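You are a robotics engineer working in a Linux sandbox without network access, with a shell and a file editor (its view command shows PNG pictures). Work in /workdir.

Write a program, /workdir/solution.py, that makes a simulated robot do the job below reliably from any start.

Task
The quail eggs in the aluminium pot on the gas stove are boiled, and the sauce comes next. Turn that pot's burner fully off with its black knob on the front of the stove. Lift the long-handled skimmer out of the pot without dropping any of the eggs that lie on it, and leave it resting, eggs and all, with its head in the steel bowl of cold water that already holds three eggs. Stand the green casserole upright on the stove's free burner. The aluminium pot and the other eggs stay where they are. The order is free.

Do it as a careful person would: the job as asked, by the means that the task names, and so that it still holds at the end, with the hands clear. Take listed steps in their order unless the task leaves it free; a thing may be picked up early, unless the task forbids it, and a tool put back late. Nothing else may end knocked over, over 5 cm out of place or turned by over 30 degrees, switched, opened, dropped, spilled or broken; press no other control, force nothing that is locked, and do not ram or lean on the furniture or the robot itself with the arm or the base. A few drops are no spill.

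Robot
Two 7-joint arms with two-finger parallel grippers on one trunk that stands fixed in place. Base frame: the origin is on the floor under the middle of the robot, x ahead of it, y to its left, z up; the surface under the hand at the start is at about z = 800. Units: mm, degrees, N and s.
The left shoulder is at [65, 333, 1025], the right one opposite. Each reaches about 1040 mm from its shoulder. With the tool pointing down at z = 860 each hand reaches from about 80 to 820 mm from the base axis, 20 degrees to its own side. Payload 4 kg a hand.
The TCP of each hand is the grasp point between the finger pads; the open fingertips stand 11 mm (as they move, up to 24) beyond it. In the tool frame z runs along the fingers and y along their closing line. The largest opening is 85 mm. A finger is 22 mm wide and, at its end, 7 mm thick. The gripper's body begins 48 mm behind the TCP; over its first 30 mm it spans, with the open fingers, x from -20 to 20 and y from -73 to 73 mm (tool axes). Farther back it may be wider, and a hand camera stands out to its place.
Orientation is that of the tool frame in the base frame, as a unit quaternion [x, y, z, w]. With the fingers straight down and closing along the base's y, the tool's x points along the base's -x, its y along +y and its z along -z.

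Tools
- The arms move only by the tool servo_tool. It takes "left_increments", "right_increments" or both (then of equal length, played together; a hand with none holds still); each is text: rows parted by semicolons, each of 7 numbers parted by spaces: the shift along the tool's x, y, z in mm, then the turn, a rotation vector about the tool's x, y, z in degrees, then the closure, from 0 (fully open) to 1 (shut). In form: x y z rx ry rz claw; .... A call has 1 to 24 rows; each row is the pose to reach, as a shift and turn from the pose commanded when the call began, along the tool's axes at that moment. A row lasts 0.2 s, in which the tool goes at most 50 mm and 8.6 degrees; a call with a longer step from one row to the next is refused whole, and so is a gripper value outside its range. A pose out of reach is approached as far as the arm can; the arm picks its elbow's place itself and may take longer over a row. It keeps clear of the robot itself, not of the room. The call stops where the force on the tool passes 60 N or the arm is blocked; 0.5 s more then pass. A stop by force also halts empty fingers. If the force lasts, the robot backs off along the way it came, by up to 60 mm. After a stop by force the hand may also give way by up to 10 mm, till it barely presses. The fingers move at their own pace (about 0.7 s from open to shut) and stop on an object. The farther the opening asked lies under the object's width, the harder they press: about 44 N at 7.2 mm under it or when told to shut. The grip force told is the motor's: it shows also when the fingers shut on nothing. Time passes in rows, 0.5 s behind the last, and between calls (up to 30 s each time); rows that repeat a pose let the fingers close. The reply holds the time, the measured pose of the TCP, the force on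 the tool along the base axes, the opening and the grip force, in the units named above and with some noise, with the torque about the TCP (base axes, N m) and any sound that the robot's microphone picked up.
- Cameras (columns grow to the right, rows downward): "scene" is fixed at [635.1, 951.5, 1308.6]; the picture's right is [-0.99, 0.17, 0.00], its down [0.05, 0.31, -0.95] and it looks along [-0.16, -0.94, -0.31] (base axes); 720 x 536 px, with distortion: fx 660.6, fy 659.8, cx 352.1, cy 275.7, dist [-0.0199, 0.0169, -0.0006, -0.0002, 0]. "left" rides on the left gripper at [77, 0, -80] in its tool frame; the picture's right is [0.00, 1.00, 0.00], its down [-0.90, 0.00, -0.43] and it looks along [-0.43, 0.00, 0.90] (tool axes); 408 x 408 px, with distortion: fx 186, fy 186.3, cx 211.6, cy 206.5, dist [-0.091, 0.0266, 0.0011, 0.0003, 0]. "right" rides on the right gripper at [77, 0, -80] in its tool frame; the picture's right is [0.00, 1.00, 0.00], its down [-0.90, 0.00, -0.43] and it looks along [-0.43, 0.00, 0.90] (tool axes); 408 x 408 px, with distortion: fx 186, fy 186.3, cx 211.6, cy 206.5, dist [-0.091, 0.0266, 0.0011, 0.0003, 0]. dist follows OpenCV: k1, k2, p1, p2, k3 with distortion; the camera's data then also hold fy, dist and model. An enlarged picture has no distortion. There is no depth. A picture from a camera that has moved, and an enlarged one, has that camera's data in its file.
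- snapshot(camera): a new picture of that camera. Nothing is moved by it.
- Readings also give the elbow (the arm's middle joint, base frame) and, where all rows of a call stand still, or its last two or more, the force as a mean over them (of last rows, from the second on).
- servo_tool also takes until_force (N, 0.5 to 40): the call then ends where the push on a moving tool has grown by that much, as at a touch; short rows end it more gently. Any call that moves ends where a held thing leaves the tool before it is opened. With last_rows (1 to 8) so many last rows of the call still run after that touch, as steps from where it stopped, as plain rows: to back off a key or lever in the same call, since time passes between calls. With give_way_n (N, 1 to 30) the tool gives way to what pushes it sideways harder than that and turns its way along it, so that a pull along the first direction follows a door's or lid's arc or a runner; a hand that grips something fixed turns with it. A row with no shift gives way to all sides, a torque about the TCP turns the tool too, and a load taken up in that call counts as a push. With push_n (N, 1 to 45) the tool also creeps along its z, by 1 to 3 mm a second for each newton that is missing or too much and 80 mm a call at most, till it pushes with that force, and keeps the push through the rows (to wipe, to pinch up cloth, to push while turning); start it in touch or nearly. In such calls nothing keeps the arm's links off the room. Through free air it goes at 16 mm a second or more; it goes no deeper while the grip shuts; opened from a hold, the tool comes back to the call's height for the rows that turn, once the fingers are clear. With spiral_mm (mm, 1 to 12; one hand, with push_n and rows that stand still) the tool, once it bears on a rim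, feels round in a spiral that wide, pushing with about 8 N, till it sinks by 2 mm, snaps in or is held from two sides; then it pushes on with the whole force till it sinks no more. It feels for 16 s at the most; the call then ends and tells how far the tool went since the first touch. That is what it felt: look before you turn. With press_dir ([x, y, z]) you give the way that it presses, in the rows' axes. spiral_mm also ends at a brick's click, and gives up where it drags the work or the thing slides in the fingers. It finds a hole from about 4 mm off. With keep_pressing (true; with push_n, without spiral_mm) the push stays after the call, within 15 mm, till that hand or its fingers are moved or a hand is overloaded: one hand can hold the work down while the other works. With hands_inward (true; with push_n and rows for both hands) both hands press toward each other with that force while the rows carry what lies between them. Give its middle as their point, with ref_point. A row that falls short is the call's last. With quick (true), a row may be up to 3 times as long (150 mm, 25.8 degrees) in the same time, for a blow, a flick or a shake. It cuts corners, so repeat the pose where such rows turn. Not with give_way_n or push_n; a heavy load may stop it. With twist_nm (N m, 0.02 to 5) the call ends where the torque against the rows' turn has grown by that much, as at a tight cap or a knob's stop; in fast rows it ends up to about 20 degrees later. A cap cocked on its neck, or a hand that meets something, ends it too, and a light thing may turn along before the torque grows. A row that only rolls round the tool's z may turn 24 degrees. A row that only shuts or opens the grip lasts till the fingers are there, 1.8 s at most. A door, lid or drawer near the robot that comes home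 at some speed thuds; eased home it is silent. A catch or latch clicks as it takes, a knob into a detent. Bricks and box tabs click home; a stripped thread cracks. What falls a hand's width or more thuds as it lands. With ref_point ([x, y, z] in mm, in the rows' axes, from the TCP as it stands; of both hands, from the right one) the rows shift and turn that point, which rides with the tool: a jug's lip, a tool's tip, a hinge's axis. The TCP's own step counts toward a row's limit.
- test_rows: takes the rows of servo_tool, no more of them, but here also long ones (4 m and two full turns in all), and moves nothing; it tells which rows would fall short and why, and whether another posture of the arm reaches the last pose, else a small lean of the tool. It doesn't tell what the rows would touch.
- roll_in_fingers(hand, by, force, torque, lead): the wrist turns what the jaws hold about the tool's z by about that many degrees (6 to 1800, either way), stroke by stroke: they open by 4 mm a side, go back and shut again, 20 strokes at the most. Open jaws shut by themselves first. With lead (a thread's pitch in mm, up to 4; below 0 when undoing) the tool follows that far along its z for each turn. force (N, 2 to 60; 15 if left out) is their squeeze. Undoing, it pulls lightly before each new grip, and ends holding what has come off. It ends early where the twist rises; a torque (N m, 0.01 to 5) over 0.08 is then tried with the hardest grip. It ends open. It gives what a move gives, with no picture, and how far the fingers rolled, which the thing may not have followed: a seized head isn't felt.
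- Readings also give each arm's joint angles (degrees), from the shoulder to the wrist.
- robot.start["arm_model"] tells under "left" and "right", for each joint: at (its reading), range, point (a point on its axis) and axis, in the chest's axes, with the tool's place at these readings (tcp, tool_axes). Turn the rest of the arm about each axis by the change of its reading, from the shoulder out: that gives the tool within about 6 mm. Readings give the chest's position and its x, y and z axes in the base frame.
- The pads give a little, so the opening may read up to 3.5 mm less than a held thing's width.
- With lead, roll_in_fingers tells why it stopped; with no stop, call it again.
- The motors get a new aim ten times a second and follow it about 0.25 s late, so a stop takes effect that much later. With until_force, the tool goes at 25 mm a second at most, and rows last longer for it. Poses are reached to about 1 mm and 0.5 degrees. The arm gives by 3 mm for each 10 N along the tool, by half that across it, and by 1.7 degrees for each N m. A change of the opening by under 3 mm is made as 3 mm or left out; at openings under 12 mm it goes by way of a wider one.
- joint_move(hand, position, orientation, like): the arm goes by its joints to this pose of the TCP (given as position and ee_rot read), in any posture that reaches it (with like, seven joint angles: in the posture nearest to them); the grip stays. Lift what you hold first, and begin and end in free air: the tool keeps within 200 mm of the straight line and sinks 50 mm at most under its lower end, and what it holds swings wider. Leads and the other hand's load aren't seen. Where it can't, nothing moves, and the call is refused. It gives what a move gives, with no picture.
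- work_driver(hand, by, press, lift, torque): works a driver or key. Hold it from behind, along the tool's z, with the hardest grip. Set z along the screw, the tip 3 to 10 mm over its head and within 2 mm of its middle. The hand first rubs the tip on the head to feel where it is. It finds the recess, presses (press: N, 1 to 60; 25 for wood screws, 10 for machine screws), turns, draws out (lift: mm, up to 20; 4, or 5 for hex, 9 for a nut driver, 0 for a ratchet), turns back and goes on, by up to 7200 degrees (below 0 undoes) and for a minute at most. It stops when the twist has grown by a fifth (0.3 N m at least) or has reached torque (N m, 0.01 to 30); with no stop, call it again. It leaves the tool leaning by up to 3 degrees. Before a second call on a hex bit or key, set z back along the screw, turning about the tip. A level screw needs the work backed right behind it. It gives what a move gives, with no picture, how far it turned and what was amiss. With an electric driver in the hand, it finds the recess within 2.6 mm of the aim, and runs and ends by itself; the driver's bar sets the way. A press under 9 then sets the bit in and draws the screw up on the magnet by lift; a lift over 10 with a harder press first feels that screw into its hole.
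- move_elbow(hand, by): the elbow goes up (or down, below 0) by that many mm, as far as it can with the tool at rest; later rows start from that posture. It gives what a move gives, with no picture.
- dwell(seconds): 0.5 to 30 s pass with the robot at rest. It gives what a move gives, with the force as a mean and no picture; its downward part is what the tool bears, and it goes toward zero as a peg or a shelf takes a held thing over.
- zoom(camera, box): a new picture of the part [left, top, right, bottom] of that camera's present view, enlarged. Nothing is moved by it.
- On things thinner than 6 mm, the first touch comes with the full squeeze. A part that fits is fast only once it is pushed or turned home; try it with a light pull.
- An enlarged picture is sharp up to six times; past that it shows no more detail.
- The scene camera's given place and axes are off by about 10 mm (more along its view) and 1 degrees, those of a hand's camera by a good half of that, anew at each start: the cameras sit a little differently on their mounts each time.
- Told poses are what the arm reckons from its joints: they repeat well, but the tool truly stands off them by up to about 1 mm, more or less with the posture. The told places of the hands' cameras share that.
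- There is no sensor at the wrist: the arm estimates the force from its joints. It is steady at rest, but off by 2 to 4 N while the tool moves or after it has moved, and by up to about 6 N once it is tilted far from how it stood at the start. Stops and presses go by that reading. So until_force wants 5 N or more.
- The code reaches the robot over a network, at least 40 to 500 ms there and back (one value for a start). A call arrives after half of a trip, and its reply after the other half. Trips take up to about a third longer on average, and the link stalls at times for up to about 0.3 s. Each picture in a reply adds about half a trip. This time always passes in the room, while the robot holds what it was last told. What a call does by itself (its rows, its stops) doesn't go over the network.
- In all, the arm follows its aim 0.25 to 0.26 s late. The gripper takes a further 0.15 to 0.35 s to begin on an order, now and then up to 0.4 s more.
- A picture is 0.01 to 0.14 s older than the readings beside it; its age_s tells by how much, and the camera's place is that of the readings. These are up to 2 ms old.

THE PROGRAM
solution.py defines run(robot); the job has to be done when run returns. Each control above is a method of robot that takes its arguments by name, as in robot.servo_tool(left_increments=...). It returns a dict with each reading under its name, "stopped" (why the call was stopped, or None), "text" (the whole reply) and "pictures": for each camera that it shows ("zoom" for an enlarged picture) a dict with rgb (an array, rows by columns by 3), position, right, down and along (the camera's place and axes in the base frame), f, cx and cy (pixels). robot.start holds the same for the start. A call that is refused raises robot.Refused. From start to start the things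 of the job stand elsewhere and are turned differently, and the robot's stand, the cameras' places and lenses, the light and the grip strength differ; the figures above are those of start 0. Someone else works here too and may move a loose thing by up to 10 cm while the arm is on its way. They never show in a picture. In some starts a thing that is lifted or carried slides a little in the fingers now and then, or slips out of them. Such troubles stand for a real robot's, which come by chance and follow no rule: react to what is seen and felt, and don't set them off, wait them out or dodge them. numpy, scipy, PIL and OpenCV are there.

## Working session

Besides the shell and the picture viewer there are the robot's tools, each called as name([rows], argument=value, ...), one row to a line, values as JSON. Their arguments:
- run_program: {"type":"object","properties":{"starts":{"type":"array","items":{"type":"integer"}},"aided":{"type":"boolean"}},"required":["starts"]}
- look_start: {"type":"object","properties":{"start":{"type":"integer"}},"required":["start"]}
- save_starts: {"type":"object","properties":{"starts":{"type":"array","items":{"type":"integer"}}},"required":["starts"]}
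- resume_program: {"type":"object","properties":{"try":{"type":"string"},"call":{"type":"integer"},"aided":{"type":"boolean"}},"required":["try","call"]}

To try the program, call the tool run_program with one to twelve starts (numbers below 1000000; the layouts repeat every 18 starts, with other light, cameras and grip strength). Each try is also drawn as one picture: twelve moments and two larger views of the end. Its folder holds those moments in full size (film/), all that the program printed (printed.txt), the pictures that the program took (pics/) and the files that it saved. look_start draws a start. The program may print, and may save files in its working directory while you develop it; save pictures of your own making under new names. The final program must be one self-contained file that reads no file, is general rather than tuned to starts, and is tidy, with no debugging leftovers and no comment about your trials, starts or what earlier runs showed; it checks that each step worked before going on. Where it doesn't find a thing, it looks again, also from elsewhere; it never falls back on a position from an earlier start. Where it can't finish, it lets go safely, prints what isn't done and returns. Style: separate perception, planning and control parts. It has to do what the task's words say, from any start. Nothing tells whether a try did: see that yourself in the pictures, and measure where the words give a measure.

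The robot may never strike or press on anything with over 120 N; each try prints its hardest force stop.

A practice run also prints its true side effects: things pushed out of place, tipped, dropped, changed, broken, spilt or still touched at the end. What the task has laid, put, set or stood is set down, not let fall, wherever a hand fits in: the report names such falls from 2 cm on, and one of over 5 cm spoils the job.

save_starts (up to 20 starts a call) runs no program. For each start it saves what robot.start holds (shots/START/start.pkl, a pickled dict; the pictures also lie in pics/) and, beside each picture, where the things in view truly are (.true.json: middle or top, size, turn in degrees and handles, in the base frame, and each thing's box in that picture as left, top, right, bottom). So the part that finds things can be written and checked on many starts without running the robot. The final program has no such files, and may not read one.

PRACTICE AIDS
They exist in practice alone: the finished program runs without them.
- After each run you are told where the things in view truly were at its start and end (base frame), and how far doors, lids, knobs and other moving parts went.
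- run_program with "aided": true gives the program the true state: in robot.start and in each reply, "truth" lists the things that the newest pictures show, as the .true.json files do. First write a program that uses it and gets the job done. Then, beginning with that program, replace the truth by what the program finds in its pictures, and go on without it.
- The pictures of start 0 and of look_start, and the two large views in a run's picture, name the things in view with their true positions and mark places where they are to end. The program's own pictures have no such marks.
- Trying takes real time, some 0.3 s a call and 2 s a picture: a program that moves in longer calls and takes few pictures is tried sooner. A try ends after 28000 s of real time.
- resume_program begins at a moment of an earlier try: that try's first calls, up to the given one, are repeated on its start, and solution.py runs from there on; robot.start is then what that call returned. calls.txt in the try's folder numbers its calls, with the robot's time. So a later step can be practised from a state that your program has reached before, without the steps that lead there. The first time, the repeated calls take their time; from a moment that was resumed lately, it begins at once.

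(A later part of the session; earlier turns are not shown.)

```bash
cd /workdir; cat src/d_plan.py src/e_ctl.py
```

```text
# ---------------------------------------------------------------------------------------------
# Planning: where the cameras and the hands go
# ---------------------------------------------------------------------------------------------

DOWN = axes(-Z, -X)
SAFE_Z = 1180
RIGHT_SHOULDER = np.array([65, -333, 1025])
WRIST = np.array([0, 0, -310])
HOME = {"left": (Pose([420, 480, SAFE_Z], turn(Z, 50) @ DOWN), [-22, 10, 0, 76, 0, 94, 152]),
        "right": (Pose([420, -60, SAFE_Z], DOWN), [38, 12, 0, 72, 0, 96, 142])}


def gaze(eye, target, down):
    """A camera at the eye that looks at the target, with its picture's down turned that way."""
    along = unit(np.subtract(target, eye))
    return Pose(eye, axes(along, np.cross(down, along)))


# Camera poses in the stove's frame.
BURNER_GAZES = [gaze([-300, 0, 380], [0, 0, 100], X),
                gaze([-140, -20, 460], [-40, -60, 100], -Y),
                gaze([-50, -20, 400], [0, 0, 100], -X)]
KNOB_GAZE = gaze([-330, 60, 360], [-240, 368, 70], -Z)
SKIMMER_GAZES = [gaze([-110, 150, 570], [-40, 230, 200], -X),
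                 gaze([-60, 40, 530], [-50, 230, 250], -X)]


def bowl_gaze(place):
    return gaze(place + [0, 280, 430], place + Z * BOWL_HEIGHT, -Z)


def backed(tool, by):
    return tool @ Pose(-Z * by)


def subdivide(poses, step, angle):
    """Rows that lead from the first pose through the others in steps of at most that size."""
    rows = []
    for start, end in zip(poses, poses[1:]):
        count = max(1, int(np.ceil((start.gap(end) / [step, angle]).max())))
        rows += [start.nudged(start.offset(end) * k / count) for k in range(1, count + 1)]
    return rows


@dataclass
class Post:
    """An obstacle, taken for an upright cylinder."""
    place: np.ndarray
    radius: float
    height: float


def clearance(tool, opening, stove, posts):
    """The least gap between a hand, taken for a row of balls, and the stove or the posts."""
    balls = [(0, side * (opening / 2 + out), z, radius) for side in (-1, 1)
             for out, z, radius in ((2, 6, 11), (6, -15, 14), (14, -38, 18), (18, -62, 22))]
    balls += [(77, 0, -85, 32)] + [(0, 0, z, 50) for z in range(-110, -311, -50)]
    balls = np.array(balls)
    points = tool.at(balls[:, :3])
    local = stove.inverse().at(points)
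    gaps = [(STOVE_FRONT - local[:, 0], local[:, 2] - STOVE_TOP)]
    for post in [*posts, Post(stove.at(FREE_KNOB), KNOB_RADIUS, KNOB_TOP)]:
        apart = points - post.place
        gaps.append((np.hypot(*apart.T[:2]) - post.radius, apart[:, 2] - post.height))
    return (np.linalg.norm(np.maximum(gaps, 0), axis=1) - balls[:, 3]).min()


def knob_pose(stove, aside=0, above=0, twist=0):
    return stove @ Pose(KNOB_GRIP, turn(X, twist)) @ Pose([0, aside, 6 + above], DOWN)


def room_for_knob(stove, bowl):
    """The shift of the bowl that lets the fingers down past its rim to the knob, or None."""
    middle = (stove.inverse().at(bowl.p) - KNOB_GRIP) * [1, 1, 0]
    away = middle - np.clip(middle, [-11, -32, 0], [11, 40, 0])
    lacking = BOWL_RADIUS - np.linalg.norm(away)
    return stove.R @ unit(away) * (lacking + 10) if lacking > 0 else None


def bowl_drag(bowl, shift):
    """Poses for shut fingers: inside the bowl's rim, and having drawn it along by the shift."""
    way = unit(shift)
    tips = Pose(bowl.p + way * 78 + Z * (BOWL_HEIGHT - 20), axes(way * 0.36 - Z, np.cross(Z, way)))
    inside = backed(tips, 24)
    return inside, inside.shifted(way * 12 + shift)


RIM_OPENING, RIM_STANDOFF = 50, 70


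def rim_grasp(place, side):
    """The pinch on the casserole's wall, on the side with that bearing from its middle."""
    out = heading(side)
    return Pose(place + out * 106 + Z * 96, axes(-out * 0.45 - Z, np.cross(Z, out)))


def rim_approach(place, side):
    grasp = rim_grasp(place, side)
    standoff = backed(grasp, RIM_STANDOFF)
    return standoff.shifted(Z * 70), standoff, grasp


def rim_sides(casserole, stove, posts):
    """The sides to pinch the casserole on, the best first: off its ears, roomy, easy to reach."""
    costs = {}
    for side in range(-190, 61, 5):
        off_ear = abs(wrap(side - casserole.yaw, 180))
        poses = rim_approach(casserole.p, side)
        room = min(clearance(pose, RIM_OPENING, stove, posts) for pose in poses)
        wrist = poses[-1].at(WRIST) - RIGHT_SHOULDER
        if off_ear >= 45 and room > 0 and np.linalg.norm(wrist) < 720:
            costs[side] = (((90 - off_ear) / 22) ** 2 + (max(22 - room, 0) / 7) ** 2
                           + (max(360 - np.hypot(*wrist[:2]), 0) / 60) ** 2)
    return sorted(costs, key=costs.get)


def casserole_route(place, side, stove):
    """Poses from lifting the casserole to standing it on the burner, held from the front."""
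    goal = stove.at(Z * BURNER_TOP)
    raised = np.array([*place[:2], goal[2] + 57])
    front = stove.yaw - 180
    stations = [(place + Z * min(100, raised[2] - place[2]), side), (raised, min(side, -60)),
                (goal + stove.R @ [-20, -60, 57], front), (goal + Z * 40, front), (goal, front)]
    route = [rim_grasp(place + Z * 40, side), rim_grasp(*stations[0])]
    for (start, first), (end, last) in zip(stations, stations[1:]):
        shares = np.linspace(0, 1, int(abs(last - first) / 17) + 2)[1:]
        route += [rim_grasp(start + (end - start) * k, first + (last - first) * k) for k in shares]
    return route


HANDLE_GRASP = Pose([0, 0, 0], axes(-ALONG_GRIP, Y))
HANDLE_OPENING, HANDLE_STANDOFF = 45, 110
SKIMMER_LIFT, HOVER_HEIGHT = 115, 150


def skimmer_hold(head, bearing, pitch=0):
    """The tool's pose with the skimmer's head there and its handle that way, pitched down."""
    return Pose(head, turn(Z, bearing) @ turn(Y, pitch)) @ Pose(-HEAD_MIDDLE) @ HANDLE_GRASP


def skimmer_carry(tool, place, bearing):
    """Level poses that start and stop gently, from the tool's pose to right over the place."""
    held = tool @ HANDLE_GRASP.inverse()
    start, first = held.at(HEAD_MIDDLE), held.yaw
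    way = (place - start) * [1, 1, 0]
    shares = np.linspace(0, 1, int(np.clip(np.linalg.norm(way) / 16, 6, 24)) + 1)[1:]
    return [skimmer_hold(start + way * k, first + wrap(bearing - first) * k)
            for k in shares ** 2 * (3 - 2 * shares)]


def skimmer_descent(place, bearing):
    """Poses from hovering over the bowl to having the head in it and the shank just over its rim."""
    return [skimmer_hold(place - heading(bearing) * beyond + Z * height, bearing, pitch)
            for beyond, height, pitch in ((0, HOVER_HEIGHT, 0), (17, 95, 9), (18, 79, 12))]


def handle_bearing(place, stove, posts):
    """The way for the handle to point from the bowl, so that the hand has room; None if none."""
    easiest = np.degrees(np.arcsin((400 - place[0]) / 590)) - 90
    costs = {}
    for bearing in easiest + np.arange(-40, 41, 5):
        release = skimmer_descent(place, bearing)[-1]
        room = min(clearance(backed(release, by), RIM_OPENING, stove, posts) for by in (0, 40, 80))
        if room > 0:
            costs[bearing] = abs(bearing - easiest) - 2 * min(room, 25)
    return min(costs, key=costs.get, default=None)


# ---------------------------------------------------------------------------------------------
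# Control: one arm with its gripper and its camera
# ---------------------------------------------------------------------------------------------

FULL_OPENING = 85


class Arm:
    def __init__(self, robot, hand):
        self.robot, self.hand = robot, hand
        self.opening = FULL_OPENING
        self.trail = []
        self.read(robot.start)
        self.mount = np.zeros(6)
        self.lens = View(robot.start["pictures"][hand], self.mount, self.width)
        self.camera = self.pose.inverse() @ self.lens.told

    def read(self, reply):
        self.pose = Pose(reply[f"{self.hand}_position"],
                         Rotation.from_quat(reply[f"{self.hand}_ee_rot"]).as_matrix())
        self.width = reply[f"{self.hand}_gripper_width"]
        return reply

    @property
    def holding(self):
        return bool(self.trail) and self.width > 2.5

    def look(self):
        picture = self.robot.snapshot(camera=self.hand)["pictures"][self.hand]
        return View(picture, self.mount, self.width)

    def zoom(self, point, radius):
        """An enlarged view of what lies within that radius of the point."""
        ahead = self.lens.told.at((self.pose @ self.camera).inverse().at(point))
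        size = np.array(self.lens.light.shape[::-1])
        half = int(min(radius * self.lens.scale(ahead), size.min() / 2))
        middle = np.clip(self.lens.project(ahead)[0], half, size - half).astype(int)
        reply = self.robot.zoom(camera=self.hand, box=np.r_[middle - half, middle + half].tolist())
        return View(reply["pictures"]["zoom"], self.mount, self.width)

    def increments(self, poses):
        """The poses as rows from the present pose; their turn runs on past half a circle."""
        rows, turned = [], np.zeros(3)
        for pose in poses:
            shift, short_way = self.pose.offset(pose).reshape(2, 3)
            ways = np.array([short_way, short_way - 360 * unit(short_way)])
            turned = ways[np.linalg.norm(ways - turned, axis=1).argmin()]
            rows.append(" ".join(f"{v:.3f}" for v in [*shift, *turned, 1 - self.opening / FULL_OPENING]))
        return {f"{self.hand}_increments": ";".join(rows)}

    def reaches(self, poses):
        return "every row is in reach" in self.robot.test_rows(**self.increments(poses))["text"]

    def follow(self, *poses, step=35, angle=6, **stop):
        """Moves through the poses, and tells whether it got to the last one."""
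        rows = subdivide([self.pose, *poses], step, angle)
        for first in range(0, len(rows), 24):
            batch = rows[first:first + 24]
            reply = self.read(self.robot.servo_tool(**self.increments(batch), **stop))
            if self.trail:
                done = np.argmin([self.pose.gap(row) @ [1, 5] for row in batch])
                self.trail += batch[:done + 1]
            if reply["stopped"] or np.any(self.pose.gap(batch[-1]) > [12, 6]):
                return False
        return True

    def move(self, *poses, **pace):
        arrived = self.follow(*poses, **pace)
        if self.trail and not self.holding:
            raise Trouble(f"it slipped out of the {self.hand} hand")
        if not arrived:
            raise Trouble(f"the {self.hand} hand did not get through")

    def swing(self, pose, like=None):
        """Goes to a pose by the joints, in free air."""
        self.read(self.robot.joint_move(
            hand=self.hand, position=pose.p.tolist(),
            orientation=Rotation.from_matrix(pose.R).as_quat().tolist(), **({"like": like} if like else {})))

    def aim(self, camera):
        """Brings the camera to that pose, or as near to it as the arm reaches."""
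        self.follow(camera @ self.camera.inverse())

    def raise_elbow(self):
        self.read(self.robot.move_elbow(hand=self.hand, by=200))

    def grip(self, *openings):
        for self.opening in openings:
            self.read(self.robot.servo_tool(**self.increments([self.pose])))

    def take(self, thinnest, thickest):
        """Shuts the fingers on a thing that is about that thick."""
        self.grip(0)
        if not thinnest <= self.width <= thickest:
            raise Trouble(f"the {self.hand} hand did not get a proper hold")
        self.trail = [self.pose]

    def set_down(self, pose):
        """Lowers the held thing to where it stands with the tool at about that pose."""
        for _ in range(3):
            self.follow(pose.shifted(-Z * 6), step=3, angle=1, until_force=6)
            if self.pose.p[2] < pose.p[2] + 8:
                break

    def release(self):
        self.trail = []
        self.grip(*(opening for opening in (20, 35, RIM_OPENING) if opening > self.width))

    def put_back(self):
        """Carries the held thing back the way it came, and sets it down where it was taken."""
        taken = self.trail[0]
        self.follow(*(pose for pose in self.trail[::-1] if pose.gap(taken)[0] > 25), step=15, angle=4)
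        self.set_down(taken)

    def withdraw(self, by):
        """Backs off along the fingers and rises clear of everything on the counter."""
        self.follow(backed(self.pose, by), step=12)
        self.follow(self.pose.shifted(Z * max(SAFE_Z - self.pose.p[2], 0)))
        self.opening = FULL_OPENING

    def go_home(self):
        self.swing(*HOME[self.hand])
        self.grip(FULL_OPENING)

    def recover(self):
        """Lets go safely, whatever the hand was doing, and goes home."""
        if self.holding:
            self.put_back()
        self.release()
        self.withdraw(80 if self.pose.p[2] < SAFE_Z - 20 else 0)
        self.go_home()
```

```bash
cd /workdir; cat src/f_job.py; cat dev/spy.py; cat dev/t7.py
```

```text
# ---------------------------------------------------------------------------------------------
# The job
# ---------------------------------------------------------------------------------------------

ATTEMPTS = 4


class Job:
    def __init__(self, robot):
        self.robot = robot
        self.left, self.right = Arm(robot, "left"), Arm(robot, "right")
        self.stove = self.bowl = self.casserole = self.carton = None
        self.skimmer_laid = False

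    def attempt(self, step):
        """Runs a step till it has worked; gives the last trouble if it never does, else None."""
        for _ in range(ATTEMPTS):
            try:
                step()
                return None
            except (Trouble, self.robot.Refused) as trouble:
                reason = str(trouble)
            for arm in (self.left, self.right):
                try:
                    arm.recover()
                except self.robot.Refused:
                    pass
        return reason

    def posts(self, *names):
        """Those of the named things that have been seen, as obstacles."""
        sizes = {"bowl": (BOWL_RADIUS, BOWL_HEIGHT), "carton": (CARTON_RADIUS, CARTON_HEIGHT),
                 "casserole": (CASSEROLE_RADIUS, CASSEROLE_HEIGHT)}
        return [Post(getattr(self, name).p, *sizes[name]) for name in names if getattr(self, name)]

    def counter_views(self):
        """Views over the counter from one place after another, each with the point under the hand."""
        for aside in (0, -170, 130):
            self.right.follow(HOME["right"][0].shifted(Y * aside))
            yield self.right.look(), np.array([*self.right.pose.p[:2], COUNTER_Z])

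    def find_stove(self):
        right = self.right
        self.left.go_home()
        right.go_home()
        burners = (find_burner(view, under + [370, -100, 0]) for view, under in self.counter_views())
        burner = next(filter(None, burners), None)
        if not burner:
            raise Trouble("the free burner was not seen")
        rough, views = upright([*burner.p[:2], COUNTER_Z]), []
        for camera in BURNER_GAZES:
            right.aim(rough @ camera)
            views.append(right.look())
        right.aim(rough @ BURNER_GAZES[1])
        right.aim(rough @ KNOB_GAZE)
        views.append(right.zoom(rough.at(KNOB_GRIP + Z * 20), 160))
        self.stove = survey_stove(views, rough)
        if not self.stove:
            raise Trouble("the stove was not made out")

    def turn_burner_off(self):
        """One finger pushes the knob's bar down; then both press it upright, against its stop."""
        left, right, stove = self.left, self.right, self.stove
        right.aim(stove @ KNOB_GAZE)
        left.opening = 36
        left.move(knob_pose(stove, 6, 200))
        self.clear_knob()
        left.move(knob_pose(stove, 6, 64), step=20)
        left.move(knob_pose(stove, 6), step=4, until_force=14)
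        left.opening = 22
        left.move(knob_pose(stove), step=2)
        left.grip(6)
        left.move(knob_pose(stove, twist=2), angle=1)
        left.move(knob_pose(stove), angle=1)
        pressed_upright = 8 < left.width < 13
        left.grip(30)
        left.withdraw(80)
        left.go_home()
        if not pressed_upright or flame_area(right.look(), stove) > 20:
            raise Trouble("the knob did not reach its off stop")

    def clear_knob(self):
        """Draws the bowl back a little if its rim would be in the fingers' way."""
        left, stove = self.left, self.stove
        around = stove.at(LIT_BURNER - X * 400)
        for _ in range(3):
            self.bowl = (find_bowl(self.right.look(), around, (150, 260))
                         or find_bowl(left.look(), around, (150, 260)))
            shift = room_for_knob(stove, self.bowl) if self.bowl else None
            if shift is None:
                return
            inside, drawn = bowl_drag(self.bowl, shift)
            before, opening, left.opening = left.pose, left.opening, 0
            left.move(backed(inside, 120), backed(inside, 50))
            left.move(inside, step=5, until_force=10)
            left.move(drawn, step=2, until_force=25)
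            left.move(drawn.shifted(-unit(shift) * 8), step=3)
            left.move(backed(left.pose, 120), step=15)
            left.opening = opening
            left.move(before)
        raise Trouble("the bowl is in the way of the knob")

    def locate_casserole(self):
        """Looks for the casserole on the burner and on the counter, and notes what is around it."""
        self.right.withdraw(0)
        self.right.go_home()
        for view, under in self.counter_views():
            self.casserole = (find_casserole(view, under + [-50, -90, 0], (180, 340))
                              or find_casserole(view, self.stove.at(Z * BURNER_TOP), 110))
            if self.casserole:
                self.bowl = find_bowl(view, under + [-50, 150, 0], (180, 380), self.casserole) or self.bowl
                self.carton = find_carton(view) or self.carton
                return
        raise Trouble("the casserole was not seen")

    def casserole_is_on_burner(self):
        return np.linalg.norm(self.casserole.p - self.stove.at(Z * BURNER_TOP)) < 18

    def reach_casserole(self):
        """Brings the open fingers to the casserole's wall, following it if it has been moved."""
        right = self.right
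        right.opening = RIM_OPENING
        for _ in range(4):
            planned = self.casserole
            sides = (side for side in rim_sides(planned, self.stove, self.posts("bowl", "carton"))
                     if right.reaches([*rim_approach(planned.p, side),
                                       *casserole_route(planned.p, side, self.stove)]))
            side = next(sides, None)
            if side is None:
                raise Trouble("no side of the casserole can be reached")
            above, standoff, _ = rim_approach(planned.p, side)
            right.move(above, standoff)
            self.casserole = find_casserole(right.look(), planned.p, 120)
            if not self.casserole:
                raise Trouble("the casserole was lost from sight")
            if (np.linalg.norm(self.casserole.p - planned.p) < 8
                    and abs(wrap(self.casserole.yaw - planned.yaw, 180)) < 8):
                right.move(*rim_approach(self.casserole.p, side)[1:], step=6, until_force=12)
                return side
            right.move(above)
        raise Trouble("the casserole does not keep still")

    def move_casserole(self):
        right = self.right
        self.locate_casserole()
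        if self.casserole_is_on_burner():
            return
        side = self.reach_casserole()
        lifted, *way, standing = casserole_route(self.casserole.p, side, self.stove)
        right.take(3.5, 16)
        right.move(lifted, step=6)
        right.move(*way, step=18, angle=5)
        right.set_down(standing)
        right.release()
        right.follow(backed(right.pose, 110), step=12)
        self.casserole = find_casserole(right.look(), self.stove.at(Z * BURNER_TOP), 110)
        if not self.casserole or not self.casserole_is_on_burner():
            raise Trouble("the casserole does not stand on the middle of the burner")
        right.withdraw(60)

    def watch_bowl(self):
        """Aims the left camera at the bowl."""
        places = [self.bowl.p] if self.bowl else []
        for place in places + [np.array([370, y, COUNTER_Z]) for y in (250, 400, 50)]:
            self.left.aim(bowl_gaze(place))
            bowl = find_bowl(self.left.look(), place, 200, self.casserole)
            if bowl:
                self.bowl = bowl
                self.left.aim(bowl_gaze(bowl.p))
                return
        raise Trouble("the bowl was not seen")

    def follow_bowl(self):
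        bowl = find_bowl(self.left.look(), self.bowl.p, 130, self.casserole)
        if not bowl:
            raise Trouble("the bowl was lost from sight")
        self.bowl = bowl
        bearing = handle_bearing(bowl.p, self.stove, self.posts("carton", "casserole"))
        if bearing is None:
            raise Trouble("there is no room for the skimmer's handle")
        return bearing

    def take_skimmer(self):
        """Pinches the end of the skimmer's grip from above and below, with the hand behind it."""
        right, stove, views = self.right, self.stove, []
        right.aim(stove @ BURNER_GAZES[1])
        for camera in SKIMMER_GAZES:
            right.aim(stove @ camera)
            views.append(right.zoom(stove.at([-60, 230, 260]), 170))
        skimmer = find_skimmer_in_pot(views, stove)
        if not skimmer:
            raise Trouble("the skimmer was not seen in the pot")
        grasp = upright(skimmer.p, skimmer.yaw) @ HANDLE_GRASP
        right.opening = HANDLE_OPENING
        right.move(backed(grasp, HANDLE_STANDOFF))
        right.raise_elbow()
        again = find_skimmer_in_pot([right.zoom(skimmer.at(ALONG_GRIP * -30), 100)], stove)
        if not again or abs(skimmer.offset(again)[1]) > 13:
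            raise Trouble("the skimmer is no longer where it was seen")
        right.move(backed(grasp, 60), step=12)
        right.move(grasp, step=5, until_force=10)
        right.grip(20)
        right.take(8, 14)
        right.move(grasp.shifted(Z * 20), step=3)
        right.move(grasp.shifted(Z * SKIMMER_LIFT), step=8)

    def lower_skimmer(self):
        """Carries the head over the bowl and down into it, steering by the left camera."""
        left, right = self.left, self.right
        for _ in range(4):
            bearing = self.follow_bowl()
            place = np.array([*self.bowl.p[:2], self.stove.p[2]])
            right.move(*skimmer_carry(right.pose, place, bearing), step=45)
            if not confirm_bowl(left.look(), self.bowl):
                continue
            high = right.pose
            descent = skimmer_descent(place, bearing)
            right.move(descent[0], step=12)
            view = left.zoom(place + Z * 110, 150)
            bowl, head = confirm_bowl(view, self.bowl), find_head(view, self.bowl.p + Z * HOVER_HEIGHT)
            if bowl:
                error = 0 if head is None else head - bowl.p - Z * HOVER_HEIGHT
                descent = [pose.shifted(-error) for pose in descent]
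                right.move(descent[0], step=4)
                right.follow(*descent[1:], step=3, angle=0.6, until_force=8)
                if right.holding and right.pose.gap(descent[-1])[0] < 15:
                    return
            right.move(descent[0], high, step=8, angle=1)
        raise Trouble("the skimmer's head could not be lowered into the bowl")

    def move_skimmer(self):
        left, right = self.left, self.right
        self.watch_bowl()
        if not self.skimmer_laid:
            self.follow_bowl()
            self.take_skimmer()
            self.lower_skimmer()
            self.skimmer_laid = right.pose @ HANDLE_GRASP.inverse()
            right.release()
            right.withdraw(80)
        skimmer = find_laid_skimmer(left.zoom(self.skimmer_laid.at(HEAD_MIDDLE / 2), 230), self.skimmer_laid)
        head = skimmer.at(HEAD_MIDDLE) - self.bowl.p if skimmer else None
        if head is None or np.hypot(*head[:2]) > 45 or head[2] > BOWL_HEIGHT + 5:
            raise Trouble("the skimmer's head is not seen lying in the bowl")
        left.go_home()


def run(robot):
    job = Job(robot)
    trouble = job.attempt(job.find_stove)
    if trouble:
        print(f"Nothing is done: {trouble}.")
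        return
    for step, aim in ((job.turn_burner_off, "turning the burner off"),
                      (job.move_casserole, "standing the casserole on the free burner"),
                      (job.move_skimmer, "laying the skimmer in the bowl")):
        trouble = job.attempt(step)
        print(f"Not done: {aim} ({trouble})." if trouble else f"Done: {aim}.")


# ======================= dev only =======================
import sys, pickle, time, traceback
_log=None; _n=[0]
def P(*a):
    print(*a,file=_log); _log.flush()
def _s(x):
    if isinstance(x,Pose): return 'P(%s y%.0f t%.0f)'%(np.round(x.p,1).tolist(),x.yaw,x.tilt)
    if isinstance(x,np.ndarray): return str(np.round(x,1).tolist())
    if isinstance(x,float): return '%.1f'%x
    if isinstance(x,list): return str(x[:6])
    return str(x)
class Spy:
    def __init__(s,r): s.r=r; s.start=r.start; s.Refused=r.Refused; s.T={}; s.see(r.start,'start',{})
    def see(s,r,name,kw):
        h='left' if 'left_increments' in kw or kw.get('hand')=='left' else 'right'
        if name in('snapshot','zoom'):
            pic=r['pictures']['zoom' if name=='zoom' else kw['camera']]
            pickle.dump((pic,r.get('truth')),open('p%03d.pkl'%_n[0],'wb')); cv2.imwrite('p%03d.jpg'%_n[0],pic['rgb'][:,:,::-1]); P(_n[0],name,kw)
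        elif name=='test_rows': P(_n[0],name,r['text'][:130])
        else: P(_n[0],name[:5],h[0],'t',r.get('t'),r[h+'_position'],'F',r[h+'_force'],'w',r[h+'_gripper_width'],round(r[h+'_grasp_force']),'J',[round(j) for j in r[h+'_joint angles']],kw.get('until_force',''),'STOP '+r['stopped'] if r['stopped'] else '')
        for t in r.get('truth',[]):
            if t['name'] in('skimmer','steel bowl','green casserole','single cream carton','aluminium pot','left burner knob','right burner'):
                o=s.T.get(t['name']); s.T[t['name']]=t
                key=lambda t:[t.get(k) for k in('centre','top','yaw','tilt','now') if k in t]
                if not o or key(o)!=key(t): P('      #',t['name'],key(t))
        extra=[l for l in r['text'].split('\n') if not l.startswith(('left_','right_','chest','t:','truth','stopped','left joints','right joints'))]
        if extra and name in('servo_tool','joint_move'): P('      TEXT',extra)
    def __getattr__(s,name):
        def f(**kw):
            try: r=getattr(s.r,name)(**kw)
            except s.Refused as e: P('REFUSED',name,e); raise
            _n[0]+=1; s.see(r,name,kw); return r
        return f
_sup=[]
def _wrap(name):
    g=globals()[name]
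    def f(*a,**k):
        _sup.clear(); t=time.process_time(); r=g(*a,**k); P('   >',name,_s(r),sorted(_sup,reverse=True)[:3],'%.1fs'%(time.process_time()-t)); return r
    globals()[name]=f
_fit=fit
def fit(*a,**k):
    f=_fit(*a,**k); _sup.append(round(float(f.support),2)); return f
for _k in 'find_burner survey_stove find_casserole find_bowl confirm_bowl find_carton flame_area find_skimmer_in_pot find_head find_laid_skimmer room_for_knob rim_sides handle_bearing'.split(): _wrap(_k)
_T=Trouble.__init__
def _ti(s,*a): _T(s,*a); P('!! TROUBLE',*a); print('trouble:',*a)
Trouble.__init__=_ti
_run=run
def run(robot):
    global _log
    _log=open('dbg.txt','w'); _run(Spy(robot))
__name__='x'; exec(open('/workdir/dev/t4.py').read())
import re
exec(open('/workdir/src/d_plan.py').read())
def find_laid_skimmer(view, released):
    outline = HANDLE + HEAD.shifted(HEAD_MIDDLE)
    poses = [released @ Pose([0, 0, 0], turn(Z, yaw) @ turn(Y, pitch) @ turn(HEAD_MIDDLE, roll))
             for yaw in range(-9, 10, 3) for pitch in (-4, -1) for roll in (-12, 0, 12)]
    candidates = search([view], outline.part(slice(0,None,2)), poses, 36, 3, 4)
    return best_fit([view], outline, candidates, [10, 10, 10, 6, 4, 4], 0.5)
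for d in sorted(glob.glob('/workdir/runs/01[456]_*')):
    L=open(d+'/dbg.txt').read().split('\n')
    i=[k for k,l in enumerate(L) if 'find_laid' in l][0]
    n=int([l for l in L[:i] if ' zoom ' in l][-1].split()[0])
    p=eval(re.search(r't [\d.]+ (\[.*?\])',[l for l in L[:i] if 'servo r' in l and ' w 20.' in l][-1]).group(1))
    br=float([l for l in L[:i] if 'handle_bearing' in l][-1].split()[2])
    b=eval(re.search(r'P\((\[.*?\])',[l for l in L[:i] if 'confirm_bowl' in l][-1]).group(1))
    v=ld(d,'p%03d'%n,np.zeros(6)); v.opening=85; t0=time.time()
    rel=Pose(p,turn(Z,br)@turn(Y,12))
    s=find_laid_skimmer(v,rel); print(d[-7:],s and (s.at(HEAD_MIDDLE)-b,round(s.tilt)),sup(),round(time.time()-t0,1),end=' ')
    n=int([l for l in L[:i] if "snapshot {'camera': 'left'}" in l][0].split()[0]); v=ld(d,'p%03d'%n,np.zeros(6)); s=find_laid_skimmer(v,rel); print('absent',sup()[:1])
```

```bash
cd /workdir; sed -i "s/01\[456\]_\*/01[56]_*/" dev/t7.py; python dev/t7.py; cat dev/t4.py | head -30; cat dev/mont.py
```

```text
start16 (array([-0.5, 15.1, 61.3]), 9) [0.72, 0.72, 0.59] 1.4 absent [0.41]
_start3 (array([ 4.7, 26.3, 58.4]), 9) [0.73, 0.7, 0.49] 1.4 absent [0.47]
_start5 (array([-11.8,  28.6,  86.3]), 14) [0.6, 0.56, 0.48] 1.4 absent [0.45]
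start36 (array([-3. , 13.8, 54.7]), 8) [0.75, 0.47, 0.46] 1.3 absent [0.41]
start37 (array([-9.4, 49.6, 94.3]), 20) [0.65, 0.62, 0.53] 1.4 absent [0.44]
start38 (array([-4.2,  4.8, 56.1]), 15) [0.69, 0.68, 0.57] 1.4 absent [0.46]
start40 (array([-0.6, 34.7, 63.8]), 18) [0.6, 0.57, 0.53] 1.4 absent [0.44]
start42 (array([-14.1,  25. ,  53.3]), 15) [0.72, 0.63, 0.47] 1.3 absent [0.45]
start43 (array([-0.7, 13.2, 49.5]), 14) [0.73, 0.66, 0.51] 1.5 absent [0.54]
start44 (array([ 0.2, 38.5, 67.9]), 14) [0.57, 0.57, 0.56] 1.4 absent [0.39]
start45 (array([-15.4,  33. ,  63.6]), 14) [0.64, 0.56, 0.55] 1.4 absent [0.45]
start46 (array([-1. , 13.2, 58.1]), 10) [0.71, 0.68, 0.57] 1.4 absent [0.47]
start47 (array([ 4.4, 19.2, 62.9]), 10) [0.74, 0.69, 0.67] 1.4 absent [0.42]
start48 (array([ 3.7, 18.1, 54.4]), 9) [0.8, 0.69, 0.49] 1.4 absent [0.47]
start49 (array([ 5.5, -2. , 49.4]), 8) [0.55, 0.51, 0.49] 1.5 absent [0.43]
exec(open('/workdir/dev/pv.py').read())
MM=pickle.load(open('/workdir/dev/mounts.pkl','rb'))
SUP=[]
_fit=fit
def fit(*a,**k):
    f=_fit(*a,**k); SUP.append(round(f.support,2)); return f
def sup():
    s=sorted(SUP,reverse=True)[:3]; SUP.clear(); return [float(x) for x in s]
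GRIP=Pose([0,0,0],axes(-turn(Y,-24)@X,Y))
def toolpose(v):
    T=np.radians(25.55); C=Pose([77,0,-80],np.array([[0,1,0],[-np.cos(T),0,-np.sin(T)],[-np.sin(T),0,np.cos(T)]]).T)
    return v.told@C.inverse()
if __name__=='__main__':
  for d in RUNS:
    m=MM[d]; T=T0(d); B=upright(np.r_[T['right burner']['top'][:2],800]); out=[d[-7:]]
    out+=['fl']+[round(float(flame_area(ld(d,n,m),B))) for n in ('v6','v7','v8')]
    for n in('c0','c1','c2'):
        v=ld(d,n,m); t=v.truth['green casserole']; c=np.array(t['centre'])-[0,0,65]; t0=time.time()
        p=find_casserole(v,c+[33,-41,0],120); out+=[n,None if p is None else np.r_[(p.p-c)[:2],wrap(p.yaw-t['yaw'],180)],sup()[0]]
    if os.path.exists(d+'/s5z.pkl'):
        u=heading(-121.); nom=Pose(np.r_[T['skimmer']['centre'][:2],1104]+140*u,turn(Z,-121)@turn(Y,-3))
        p=find_skimmer_in_pot([ld(d,n,m) for n in('s0z','s1z')],B); out+=['sk',p and nom.offset(p),sup()]
        for n in('s4z','s5z'):
            v=ld(d,n,m); e=toolpose(v)@GRIP.inverse(); p=find_held_skimmer(v,e@Pose([8,0,3.5],turn(np.cross(ALONG_GRIP,Y),5))); out+=[p and p.at(HEAD_MIDDLE)-e.at(HEAD_MIDDLE),sup()[0]]
    print(*out)
import sys,cv2,numpy as np,os
out=sys.argv[1]; cols=int(sys.argv[2]); h=int(sys.argv[3]); fs=sys.argv[4:]
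ims=[]
for f in fs:
    im=cv2.imread(f)
    if im is None: print('missing',f); continue
    s=h/max(im.shape[:2]); im=cv2.resize(im,None,fx=s,fy=s,interpolation=cv2.INTER_CUBIC if s>1 else cv2.INTER_AREA)
    c=np.zeros((h,h,3),np.uint8); c[:im.shape[0],:im.shape[1]]=im[:h,:h]
    cv2.putText(c,'/'.join(f.split('/')[-2:])[-34:],(3,14),0,0.45,(0,255,255),1); ims.append(c)
while len(ims)%cols: ims.append(np.zeros((h,h,3),np.uint8))
cv2.imwrite(out,np.vstack([np.hstack(ims[i:i+cols]) for i in range(0,len(ims),cols)]))
```

```bash
cd /workdir; tail -45 runs/016_start42/dbg.txt | cut -c1-220; ls runs/016_start42 runs/016_start42/film
```

```text
95 servo l t 197.1 [360.8, 423.0, 1131.7] F [0.7, 1.2, 0.5] w 85.0 0 J [-50, 28, 2, 88, -40, 118, 141]  
96 snapshot {'camera': 'left'}
   > find_bowl P([362.2, 181.4, 806.4] y-0 t0) [1.0, 1.0, 0.52] 0.6s
97 servo l t 199.5 [359.9, 423.1, 1132.9] F [-0.2, -0.4, -0.1] w 85.0 0 J [-52, 27, 0, 88, -39, 117, 140]  
98 zoom {'camera': 'left', 'box': [124, 85, 284, 245]}
   > find_laid_skimmer None [0.4, 0.39, 0.35] 0.3s
!! TROUBLE the skimmer's head is not seen lying in the bowl
99 servo l t 201.9 [360.1, 495.5, 1166.8] F [-1.3, 1.1, 0.1] w 85.0 0 J [-78, 40, -44, 69, -27, 118, 116]  
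100 servo l t 202.8 [360.2, 495.5, 1180.0] F [-0.8, 2.2, 0.2] w 85.0 0 J [-80, 42, -51, 68, -26, 118, 112]  
101 joint l t 206.1 [419.5, 480.2, 1180.4] F [-0.7, 0.2, -1.6] w 85.0 0 J [-24, 11, -1, 70, 0, 100, 152]  
102 servo l t 206.8 [419.6, 480.3, 1180.1] F [-0.7, 0.1, -1.6] w 85.0 0 J [-24, 11, -2, 70, 0, 100, 152]  
103 servo r t 207.6 [420.0, -60.2, 1179.8] F [0.8, 0.4, -2.5] w 85.0 0 J [33, 20, -6, 57, 2, 103, 142]  
104 servo r t 208.4 [420.0, -60.2, 1179.8] F [0.8, 0.3, -2.6] w 85.0 0 J [33, 20, -6, 57, 2, 103, 142]  
105 joint r t 209.3 [420.0, -60.2, 1179.8] F [0.8, 0.3, -2.6] w 85.0 0 J [33, 20, -6, 57, 2, 103, 142]  
106 servo r t 210.0 [420.0, -60.2, 1179.8] F [0.9, 0.3, -2.6] w 85.0 0 J [33, 20, -6, 57, 2, 103, 142]  
107 servo l t 213.2 [360.6, 423.0, 1131.5] F [0.0, -0.4, 0.3] w 85.0 0 J [-51, 28, 1, 88, -40, 117, 141]  
108 snapshot {'camera': 'left'}
   > find_bowl P([361.9, 181.3, 806.4] y-0 t0) [1.0, 1.0, 0.61] 0.7s
109 servo l t 214.8 [360.8, 423.8, 1131.9] F [0.2, -0.5, 0.6] w 85.0 0 J [-52, 28, -2, 87, -39, 117, 140]  
110 zoom {'camera': 'left', 'box': [123, 83, 285, 245]}
   > find_laid_skimmer None [0.41, 0.4, 0.35] 0.3s
!! TROUBLE the skimmer's head is not seen lying in the bowl
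111 servo l t 217.2 [361.5, 495.8, 1167.0] F [0.1, -1.1, -1.3] w 85.0 0 J [-78, 40, -45, 69, -27, 117, 117]  
112 servo l t 217.9 [360.7, 496.6, 1179.5] F [-0.3, 1.0, -0.8] w 85.0 0 J [-80, 42, -51, 67, -26, 118, 112]  
113 joint l t 221.3 [419.4, 479.7, 1180.1] F [-0.1, -1.7, -0.4] w 85.0 0 J [-24, 11, -1, 70, 0, 99, 152]  
114 servo l t 222.1 [419.5, 479.9, 1180.1] F [0.1, -1.7, -0.5] w 85.0 0 J [-24, 11, -1, 70, 0, 99, 152]  
115 servo r t 222.9 [420.0, -60.2, 1179.8] F [1.0, 1.2, -0.9] w 85.0 0 J [33, 20, -6, 57, 2, 103, 142]  
116 servo r t 223.6 [420.0, -60.2, 1179.8] F [1.0, 1.2, -1.0] w 85.0 0 J [33, 20, -6, 57, 2, 103, 142]  
117 joint r t 224.5 [419.9, -60.2, 1179.9] F [0.1, 1.1, -1.3] w 85.0 0 J [31, 20, -10, 57, 4, 103, 140]  
118 servo r t 225.3 [420.0, -60.2, 1179.8] F [0.1, 1.3, -1.3] w 85.0 0 J [31, 20, -10, 57, 3, 103, 140]  
119 servo l t 228.4 [361.1, 423.8, 1132.2] F [-0.1, -0.4, 0.9] w 85.0 0 J [-50, 28, 2, 87, -40, 118, 141]  
120 snapshot {'camera': 'left'}
   > find_bowl P([362.2, 181.4, 806.6] y-0 t0) [1.0, 1.0, 0.43] 0.7s
121 servo l t 230.0 [360.2, 422.5, 1131.8] F [1.0, -0.1, 0.2] w 85.0 0 J [-52, 28, -2, 88, -39, 117, 140]  
122 zoom {'camera': 'left', 'box': [122, 84, 284, 246]}
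   > find_laid_skimmer None [0.4, 0.38, 0.37] 0.3s
!! TROUBLE the skimmer's head is not seen lying in the bowl
123 servo l t 232.4 [360.1, 494.9, 1166.4] F [1.6, -1.0, -1.1] w 85.0 0 J [-78, 40, -44, 70, -28, 118, 117]  
124 servo l t 233.2 [360.2, 495.3, 1179.7] F [0.2, -0.7, 0.9] w 85.0 0 J [-80, 42, -51, 68, -26, 118, 112]  
125 joint l t 236.5 [420.0, 479.7, 1180.5] F [-1.2, 0.6, -0.5] w 85.0 0 J [-24, 11, -2, 70, 0, 99, 153]  
126 servo l t 237.2 [420.0, 479.7, 1180.4] F [-1.1, 0.6, -0.5] w 85.0 0 J [-24, 11, -2, 70, 0, 99, 153]  
127 servo r t 238.0 [420.0, -60.2, 1179.8] F [0.7, 0.4, -0.8] w 85.0 0 J [31, 20, -10, 57, 4, 103, 140]  
128 servo r t 238.8 [420.0, -60.2, 1179.8] F [0.7, 0.5, -0.8] w 85.0 0 J [31, 20, -10, 57, 4, 103, 140]  
129 joint r t 239.6 [420.0, -60.2, 1179.8] F [0.7, 0.4, -0.8] w 85.0 0 J [31, 20, -10, 57, 4, 103, 140]  
130 servo r t 240.4 [420.0, -60.2, 1179.8] F [0.7, 0.4, -0.8] w 85.0 0 J [31, 20, -10, 57, 4, 103, 140]  
runs/016_start42:
calls.txt
dbg.txt
film
film.png
p006.jpg
p006.pkl
p008.jpg
p008.pkl
p010.jpg
p010.pkl
p012.jpg
p012.pkl
p015.jpg
p015.pkl
p018.jpg
p018.pkl
p030.jpg
p030.pkl
p036.jpg
p036.pkl
p040.jpg
p040.pkl
p051.jpg
p051.pkl
p055.jpg
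p055.pkl
p057.jpg
p057.pkl
p061.jpg
p061.pkl
p063.jpg
p063.pkl
p066.jpg
p066.pkl
p073.jpg
p073.pkl
p075.jpg
p075.pkl
p077.jpg
p077.pkl
p086.jpg
p086.pkl
p096.jpg
p096.pkl
p098.jpg
p098.pkl
p108.jpg
p108.pkl
p110.jpg
p110.pkl
p120.jpg
p120.pkl
p122.jpg
p122.pkl
pics
printed.txt
solution.py

runs/016_start42/film:
00_0s.png
01_22s.png
02_37s.png
03_59s.png
04_80s.png
05_92s.png
06_113s.png
07_128s.png
08_153s.png
09_184s.png
10_208s.png
11_240s.png
```

```bash
cd /workdir; fs=""; for d in runs/016_start{37,42,45,49,40,44} runs/015_start{5,3} runs/016_start48; do n=$(grep -B1 find_laid $d/dbg.txt | grep zoom | head -1 | cut -d' ' -f1); fs="$fs $d/$(printf p%03d.jpg $n)"; done; python dev/mont.py dev/m.jpg 3 460 $fs
```

```text
(no output)
```

View /workdir/dev/m.jpg

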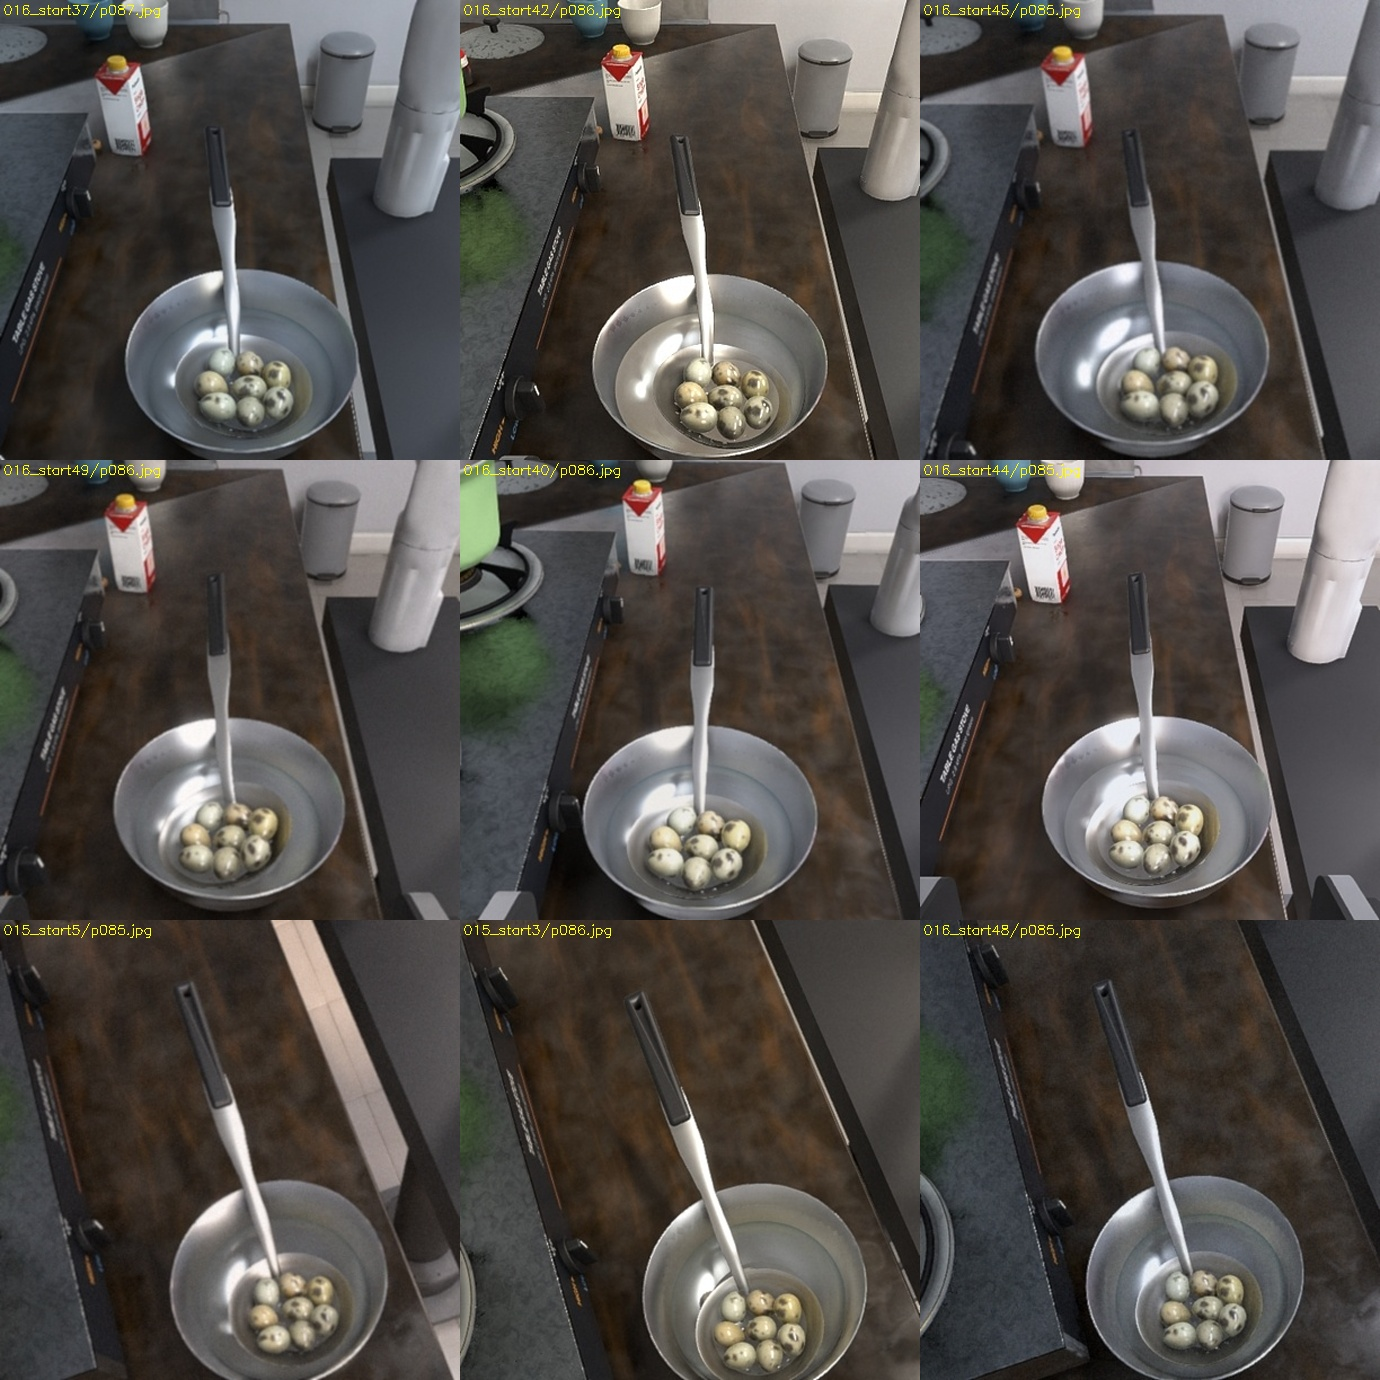

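```bash
cd /workdir; grep -h "STOP" runs/01[456]_*/dbg.txt | cut -c1-260; echo; grep -n -A14 "room_for_knob" runs/016_start38/dbg.txt | head -60 | cut -c1-250
```

```text
46 servo r t 95.5 [657.5, -167.8, 1026.2] F [-0.6, 1.3, -2.7] w 7.2 27 J [46, 32, 46, 80, -23, 52, -90] 6 STOP stopped in row 16 (right hand): the force on the tool changed by as much as was asked; the commanded pose now lies on the row's line, as far along as
46 servo r t 101.3 [658.7, -120.0, 1026.9] F [-0.5, -0.3, -4.5] w 6.8 32 J [49, 35, 44, 75, -20, 56, -97] 6 STOP stopped in row 16 (right hand): the force on the tool changed by as much as was asked; the commanded pose now lies on the row's line, as far along 
45 servo r t 106.7 [709.5, -168.1, 1026.3] F [0.3, -1.1, -4.1] w 7.3 29 J [43, 41, 53, 69, -34, 60, -84] 6 STOP stopped in row 16 (right hand): the force on the tool changed by as much as was asked; the commanded pose now lies on the row's line, as far along a
46 servo r t 116.9 [658.4, -168.0, 1024.3] F [-1.8, 2.7, -3.6] w 7.2 27 J [46, 33, 46, 80, -24, 53, -90] 6 STOP stopped in row 16 (right hand): the force on the tool changed by as much as was asked; the commanded pose now lies on the row's line, as far along a
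47 servo r t 98.3 [656.2, -168.2, 1022.2] F [-2.2, 1.9, -5.5] w 5.4 41 J [39, 30, 33, 81, -13, 50, -98] 6 STOP stopped in row 16 (right hand): the force on the tool changed by as much as was asked; the commanded pose now lies on the row's line, as far along as
21 servo l t 43.5 [578.4, 150.9, 856.3] F [0.4, 0.7, -0.5] w 22.4 0 J [10, 44, -17, 80, 14, 58, 150]  STOP stopped in row 3 (left hand): the held thing left the tool; the commanded pose is now the measured one
66 servo r t 155.7 [707.8, -219.6, 1025.0] F [0.8, 1.0, -3.9] w 7.3 28 J [36, 37, 44, 72, -28, 56, -82] 6 STOP stopped in row 16 (right hand): the force on the tool changed by as much as was asked; the commanded pose now lies on the row's line, as far along as
46 servo r t 99.0 [656.5, -167.7, 1020.2] F [-0.6, 0.2, -5.9] w 8.0 33 J [39, 30, 33, 80, -13, 50, -97] 6 STOP stopped in row 16 (right hand): the force on the tool changed by as much as was asked; the commanded pose now lies on the row's line, as far along as
46 servo r t 94.9 [658.8, -169.5, 1026.9] F [-0.8, 1.4, -4.5] w 8.4 27 J [50, 34, 53, 81, -29, 54, -86] 6 STOP stopped in row 15 (right hand): the force on the tool changed by as much as was asked; the commanded pose now lies on the row's line, as far along as
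45 servo r t 94.7 [659.9, -167.2, 1019.2] F [0.6, -0.8, -4.0] w 6.0 41 J [49, 34, 51, 81, -28, 52, -86] 6 STOP stopped in row 16 (right hand): the force on the tool changed by as much as was asked; the commanded pose now lies on the row's line, as far along as
45 servo r t 97.7 [656.8, -166.3, 1026.4] F [-2.0, 0.4, -3.8] w 7.8 28 J [49, 33, 50, 80, -26, 54, -87] 6 STOP stopped in row 16 (right hand): the force on the tool changed by as much as was asked; the commanded pose now lies on the row's line, as far along as
53 servo r t 116.2 [660.4, -117.6, 1036.9] F [-0.9, -1.1, -5.4] w 8.7 24 J [48, 34, 43, 74, -19, 56, -98] 6 STOP stopped in row 11 (right hand): the force on the tool changed by as much as was asked; the commanded pose now lies on the row's line, as far along 
54 servo r t 118.1 [659.3, -116.7, 1025.9] F [-0.3, -0.4, -5.1] w 7.2 24 J [48, 34, 43, 76, -19, 54, -98] 6 STOP stopped in row 6 (right hand): the force on the tool changed by as much as was asked; the commanded pose now lies on the row's line, as far along a
45 servo r t 105.7 [658.4, -169.7, 1025.8] F [-1.4, -1.4, -3.5] w 7.1 30 J [46, 32, 45, 80, -22, 53, -90] 6 STOP stopped in row 17 (right hand): the force on the tool changed by as much as was asked; the commanded pose now lies on the row's line, as far along 
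46 servo r t 98.2 [657.7, -168.7, 1025.3] F [0.1, -0.9, -4.7] w 7.2 30 J [48, 34, 51, 80, -27, 54, -87] 6 STOP stopped in row 16 (right hand): the force on the tool changed by as much as was asked; the commanded pose now lies on the row's line, as far along as

30:   > room_for_knob None [] 0.0s
31-19 servo l t 37.7 [576.5, 153.3, 919.1] F [0.8, 0.5, 0.2] w 36.0 0 J [9, 40, -18, 76, 12, 67, 153]  
32-20 servo l t 41.7 [577.2, 154.8, 855.4] F [0.3, -1.3, -0.5] w 36.0 0 J [9, 44, -17, 81, 14, 57, 151] 14 
33-      # left burner knob [[589.0, 150.0, 851.0], 28.4]
34-21 servo l t 43.5 [578.4, 150.9, 856.3] F [0.4, 0.7, -0.5] w 22.4 0 J [10, 44, -17, 80, 14, 58, 150]  STOP stopped in row 3 (left hand): the held thing left the tool; the commanded pose is now the measured one
35-      # left burner knob [[589.0, 150.0, 851.0], 18.2]
36-!! TROUBLE the left hand did not get through
37-22 servo l t 45.0 [578.4, 150.8, 856.3] F [0.2, -0.4, -0.4] w 35.3 0 J [10, 44, -17, 80, 14, 58, 150]  
38-      # left burner knob [[589.0, 150.0, 851.0], 18.1]
39-23 servo l t 46.6 [578.4, 150.9, 856.3] F [0.3, -0.4, -0.5] w 50.4 0 J [10, 44, -17, 80, 14, 58, 150]  
40-24 servo l t 49.0 [577.9, 150.1, 936.2] F [0.3, -1.2, -1.1] w 50.4 0 J [9, 39, -19, 74, 13, 70, 152]  
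41-25 servo l t 52.1 [578.4, 151.0, 1178.5] F [-0.2, -0.7, 0.3] w 50.4 0 J [15, 40, -19, 25, 14, 116, 157]  
42-26 joint l t 55.1 [420.2, 480.3, 1179.3] F [1.1, -0.7, 0.7] w 50.4 0 J [-25, 11, -3, 70, 0, 99, 152]  
43-27 servo l t 56.6 [420.5, 480.2, 1179.5] F [1.1, -0.7, 0.5] w 85.0 0 J [-25, 11, -3, 70, 0, 99, 152]  
44-28 servo r t 58.8 [479.6, -180.4, 1084.8] F [-0.9, 0.2, -1.6] w 85.0 0 J [-26, 22, -5, 118, -74, 79, 139]  
--
52:   > room_for_knob None [] 0.0s
53-35 servo l t 78.5 [577.2, 154.9, 920.0] F [-0.1, -0.1, -0.3] w 36.4 0 J [8, 39, -19, 76, 13, 67, 153]  
54-36 servo l t 82.7 [577.2, 155.4, 855.6] F [0.6, 0.0, 1.8] w 36.4 0 J [9, 44, -17, 80, 13, 58, 152] 14 
55-37 servo l t 84.3 [577.8, 150.1, 855.8] F [0.5, 2.3, 1.6] w 22.8 2 J [10, 44, -16, 80, 14, 58, 151]  
56-      # left burner knob [[589.0, 150.0, 851.0], 15.7]
57-38 servo l t 86.4 [578.2, 150.6, 856.9] F [1.5, 3.2, 1.4] w 11.2 17 J [10, 44, -16, 80, 14, 58, 151]  
58-      # left burner knob [[589.0, 150.0, 851.0], 0.0]
59-39 servo l t 87.7 [578.2, 150.5, 856.8] F [-0.5, 7.4, 4.4] w 11.2 17 J [11, 44, -16, 80, 14, 59, 150]  
60-40 servo l t 89.0 [578.2, 150.5, 856.8] F [1.2, 8.4, 6.3] w 11.2 17 J [10, 44, -16, 80, 14, 59, 151]  
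61-41 servo l t 90.9 [578.2, 150.6, 856.8] F [0.3, -0.8, -0.3] w 30.1 0 J [10, 44, -16, 80, 14, 58, 150]  
62-42 servo l t 93.2 [575.7, 144.1, 933.0] F [0.9, 0.6, -0.3] w 30.1 0 J [10, 39, -18, 73, 13, 70, 152]  
63-43 servo l t 95.8 [575.6, 143.8, 1180.0] F [1.5, 0.0, -0.7] w 30.1 0 J [18, 40, -10, 23, 7, 117, 159]  
64-44 joint l t 98.9 [420.1, 479.9, 1180.4] F [0.1, -0.5, 0.8] w 30.1 0 J [-22, 11, 1, 70, 0, 100, 153]  
65-45 servo l t 100.8 [420.3, 480.1, 1180.6] F [0.2, -0.8, 0.6] w 84.7 0 J [-22, 11, 1, 69, 0, 100, 153]  
66-46 snapshot {'camera': 'right'}
```

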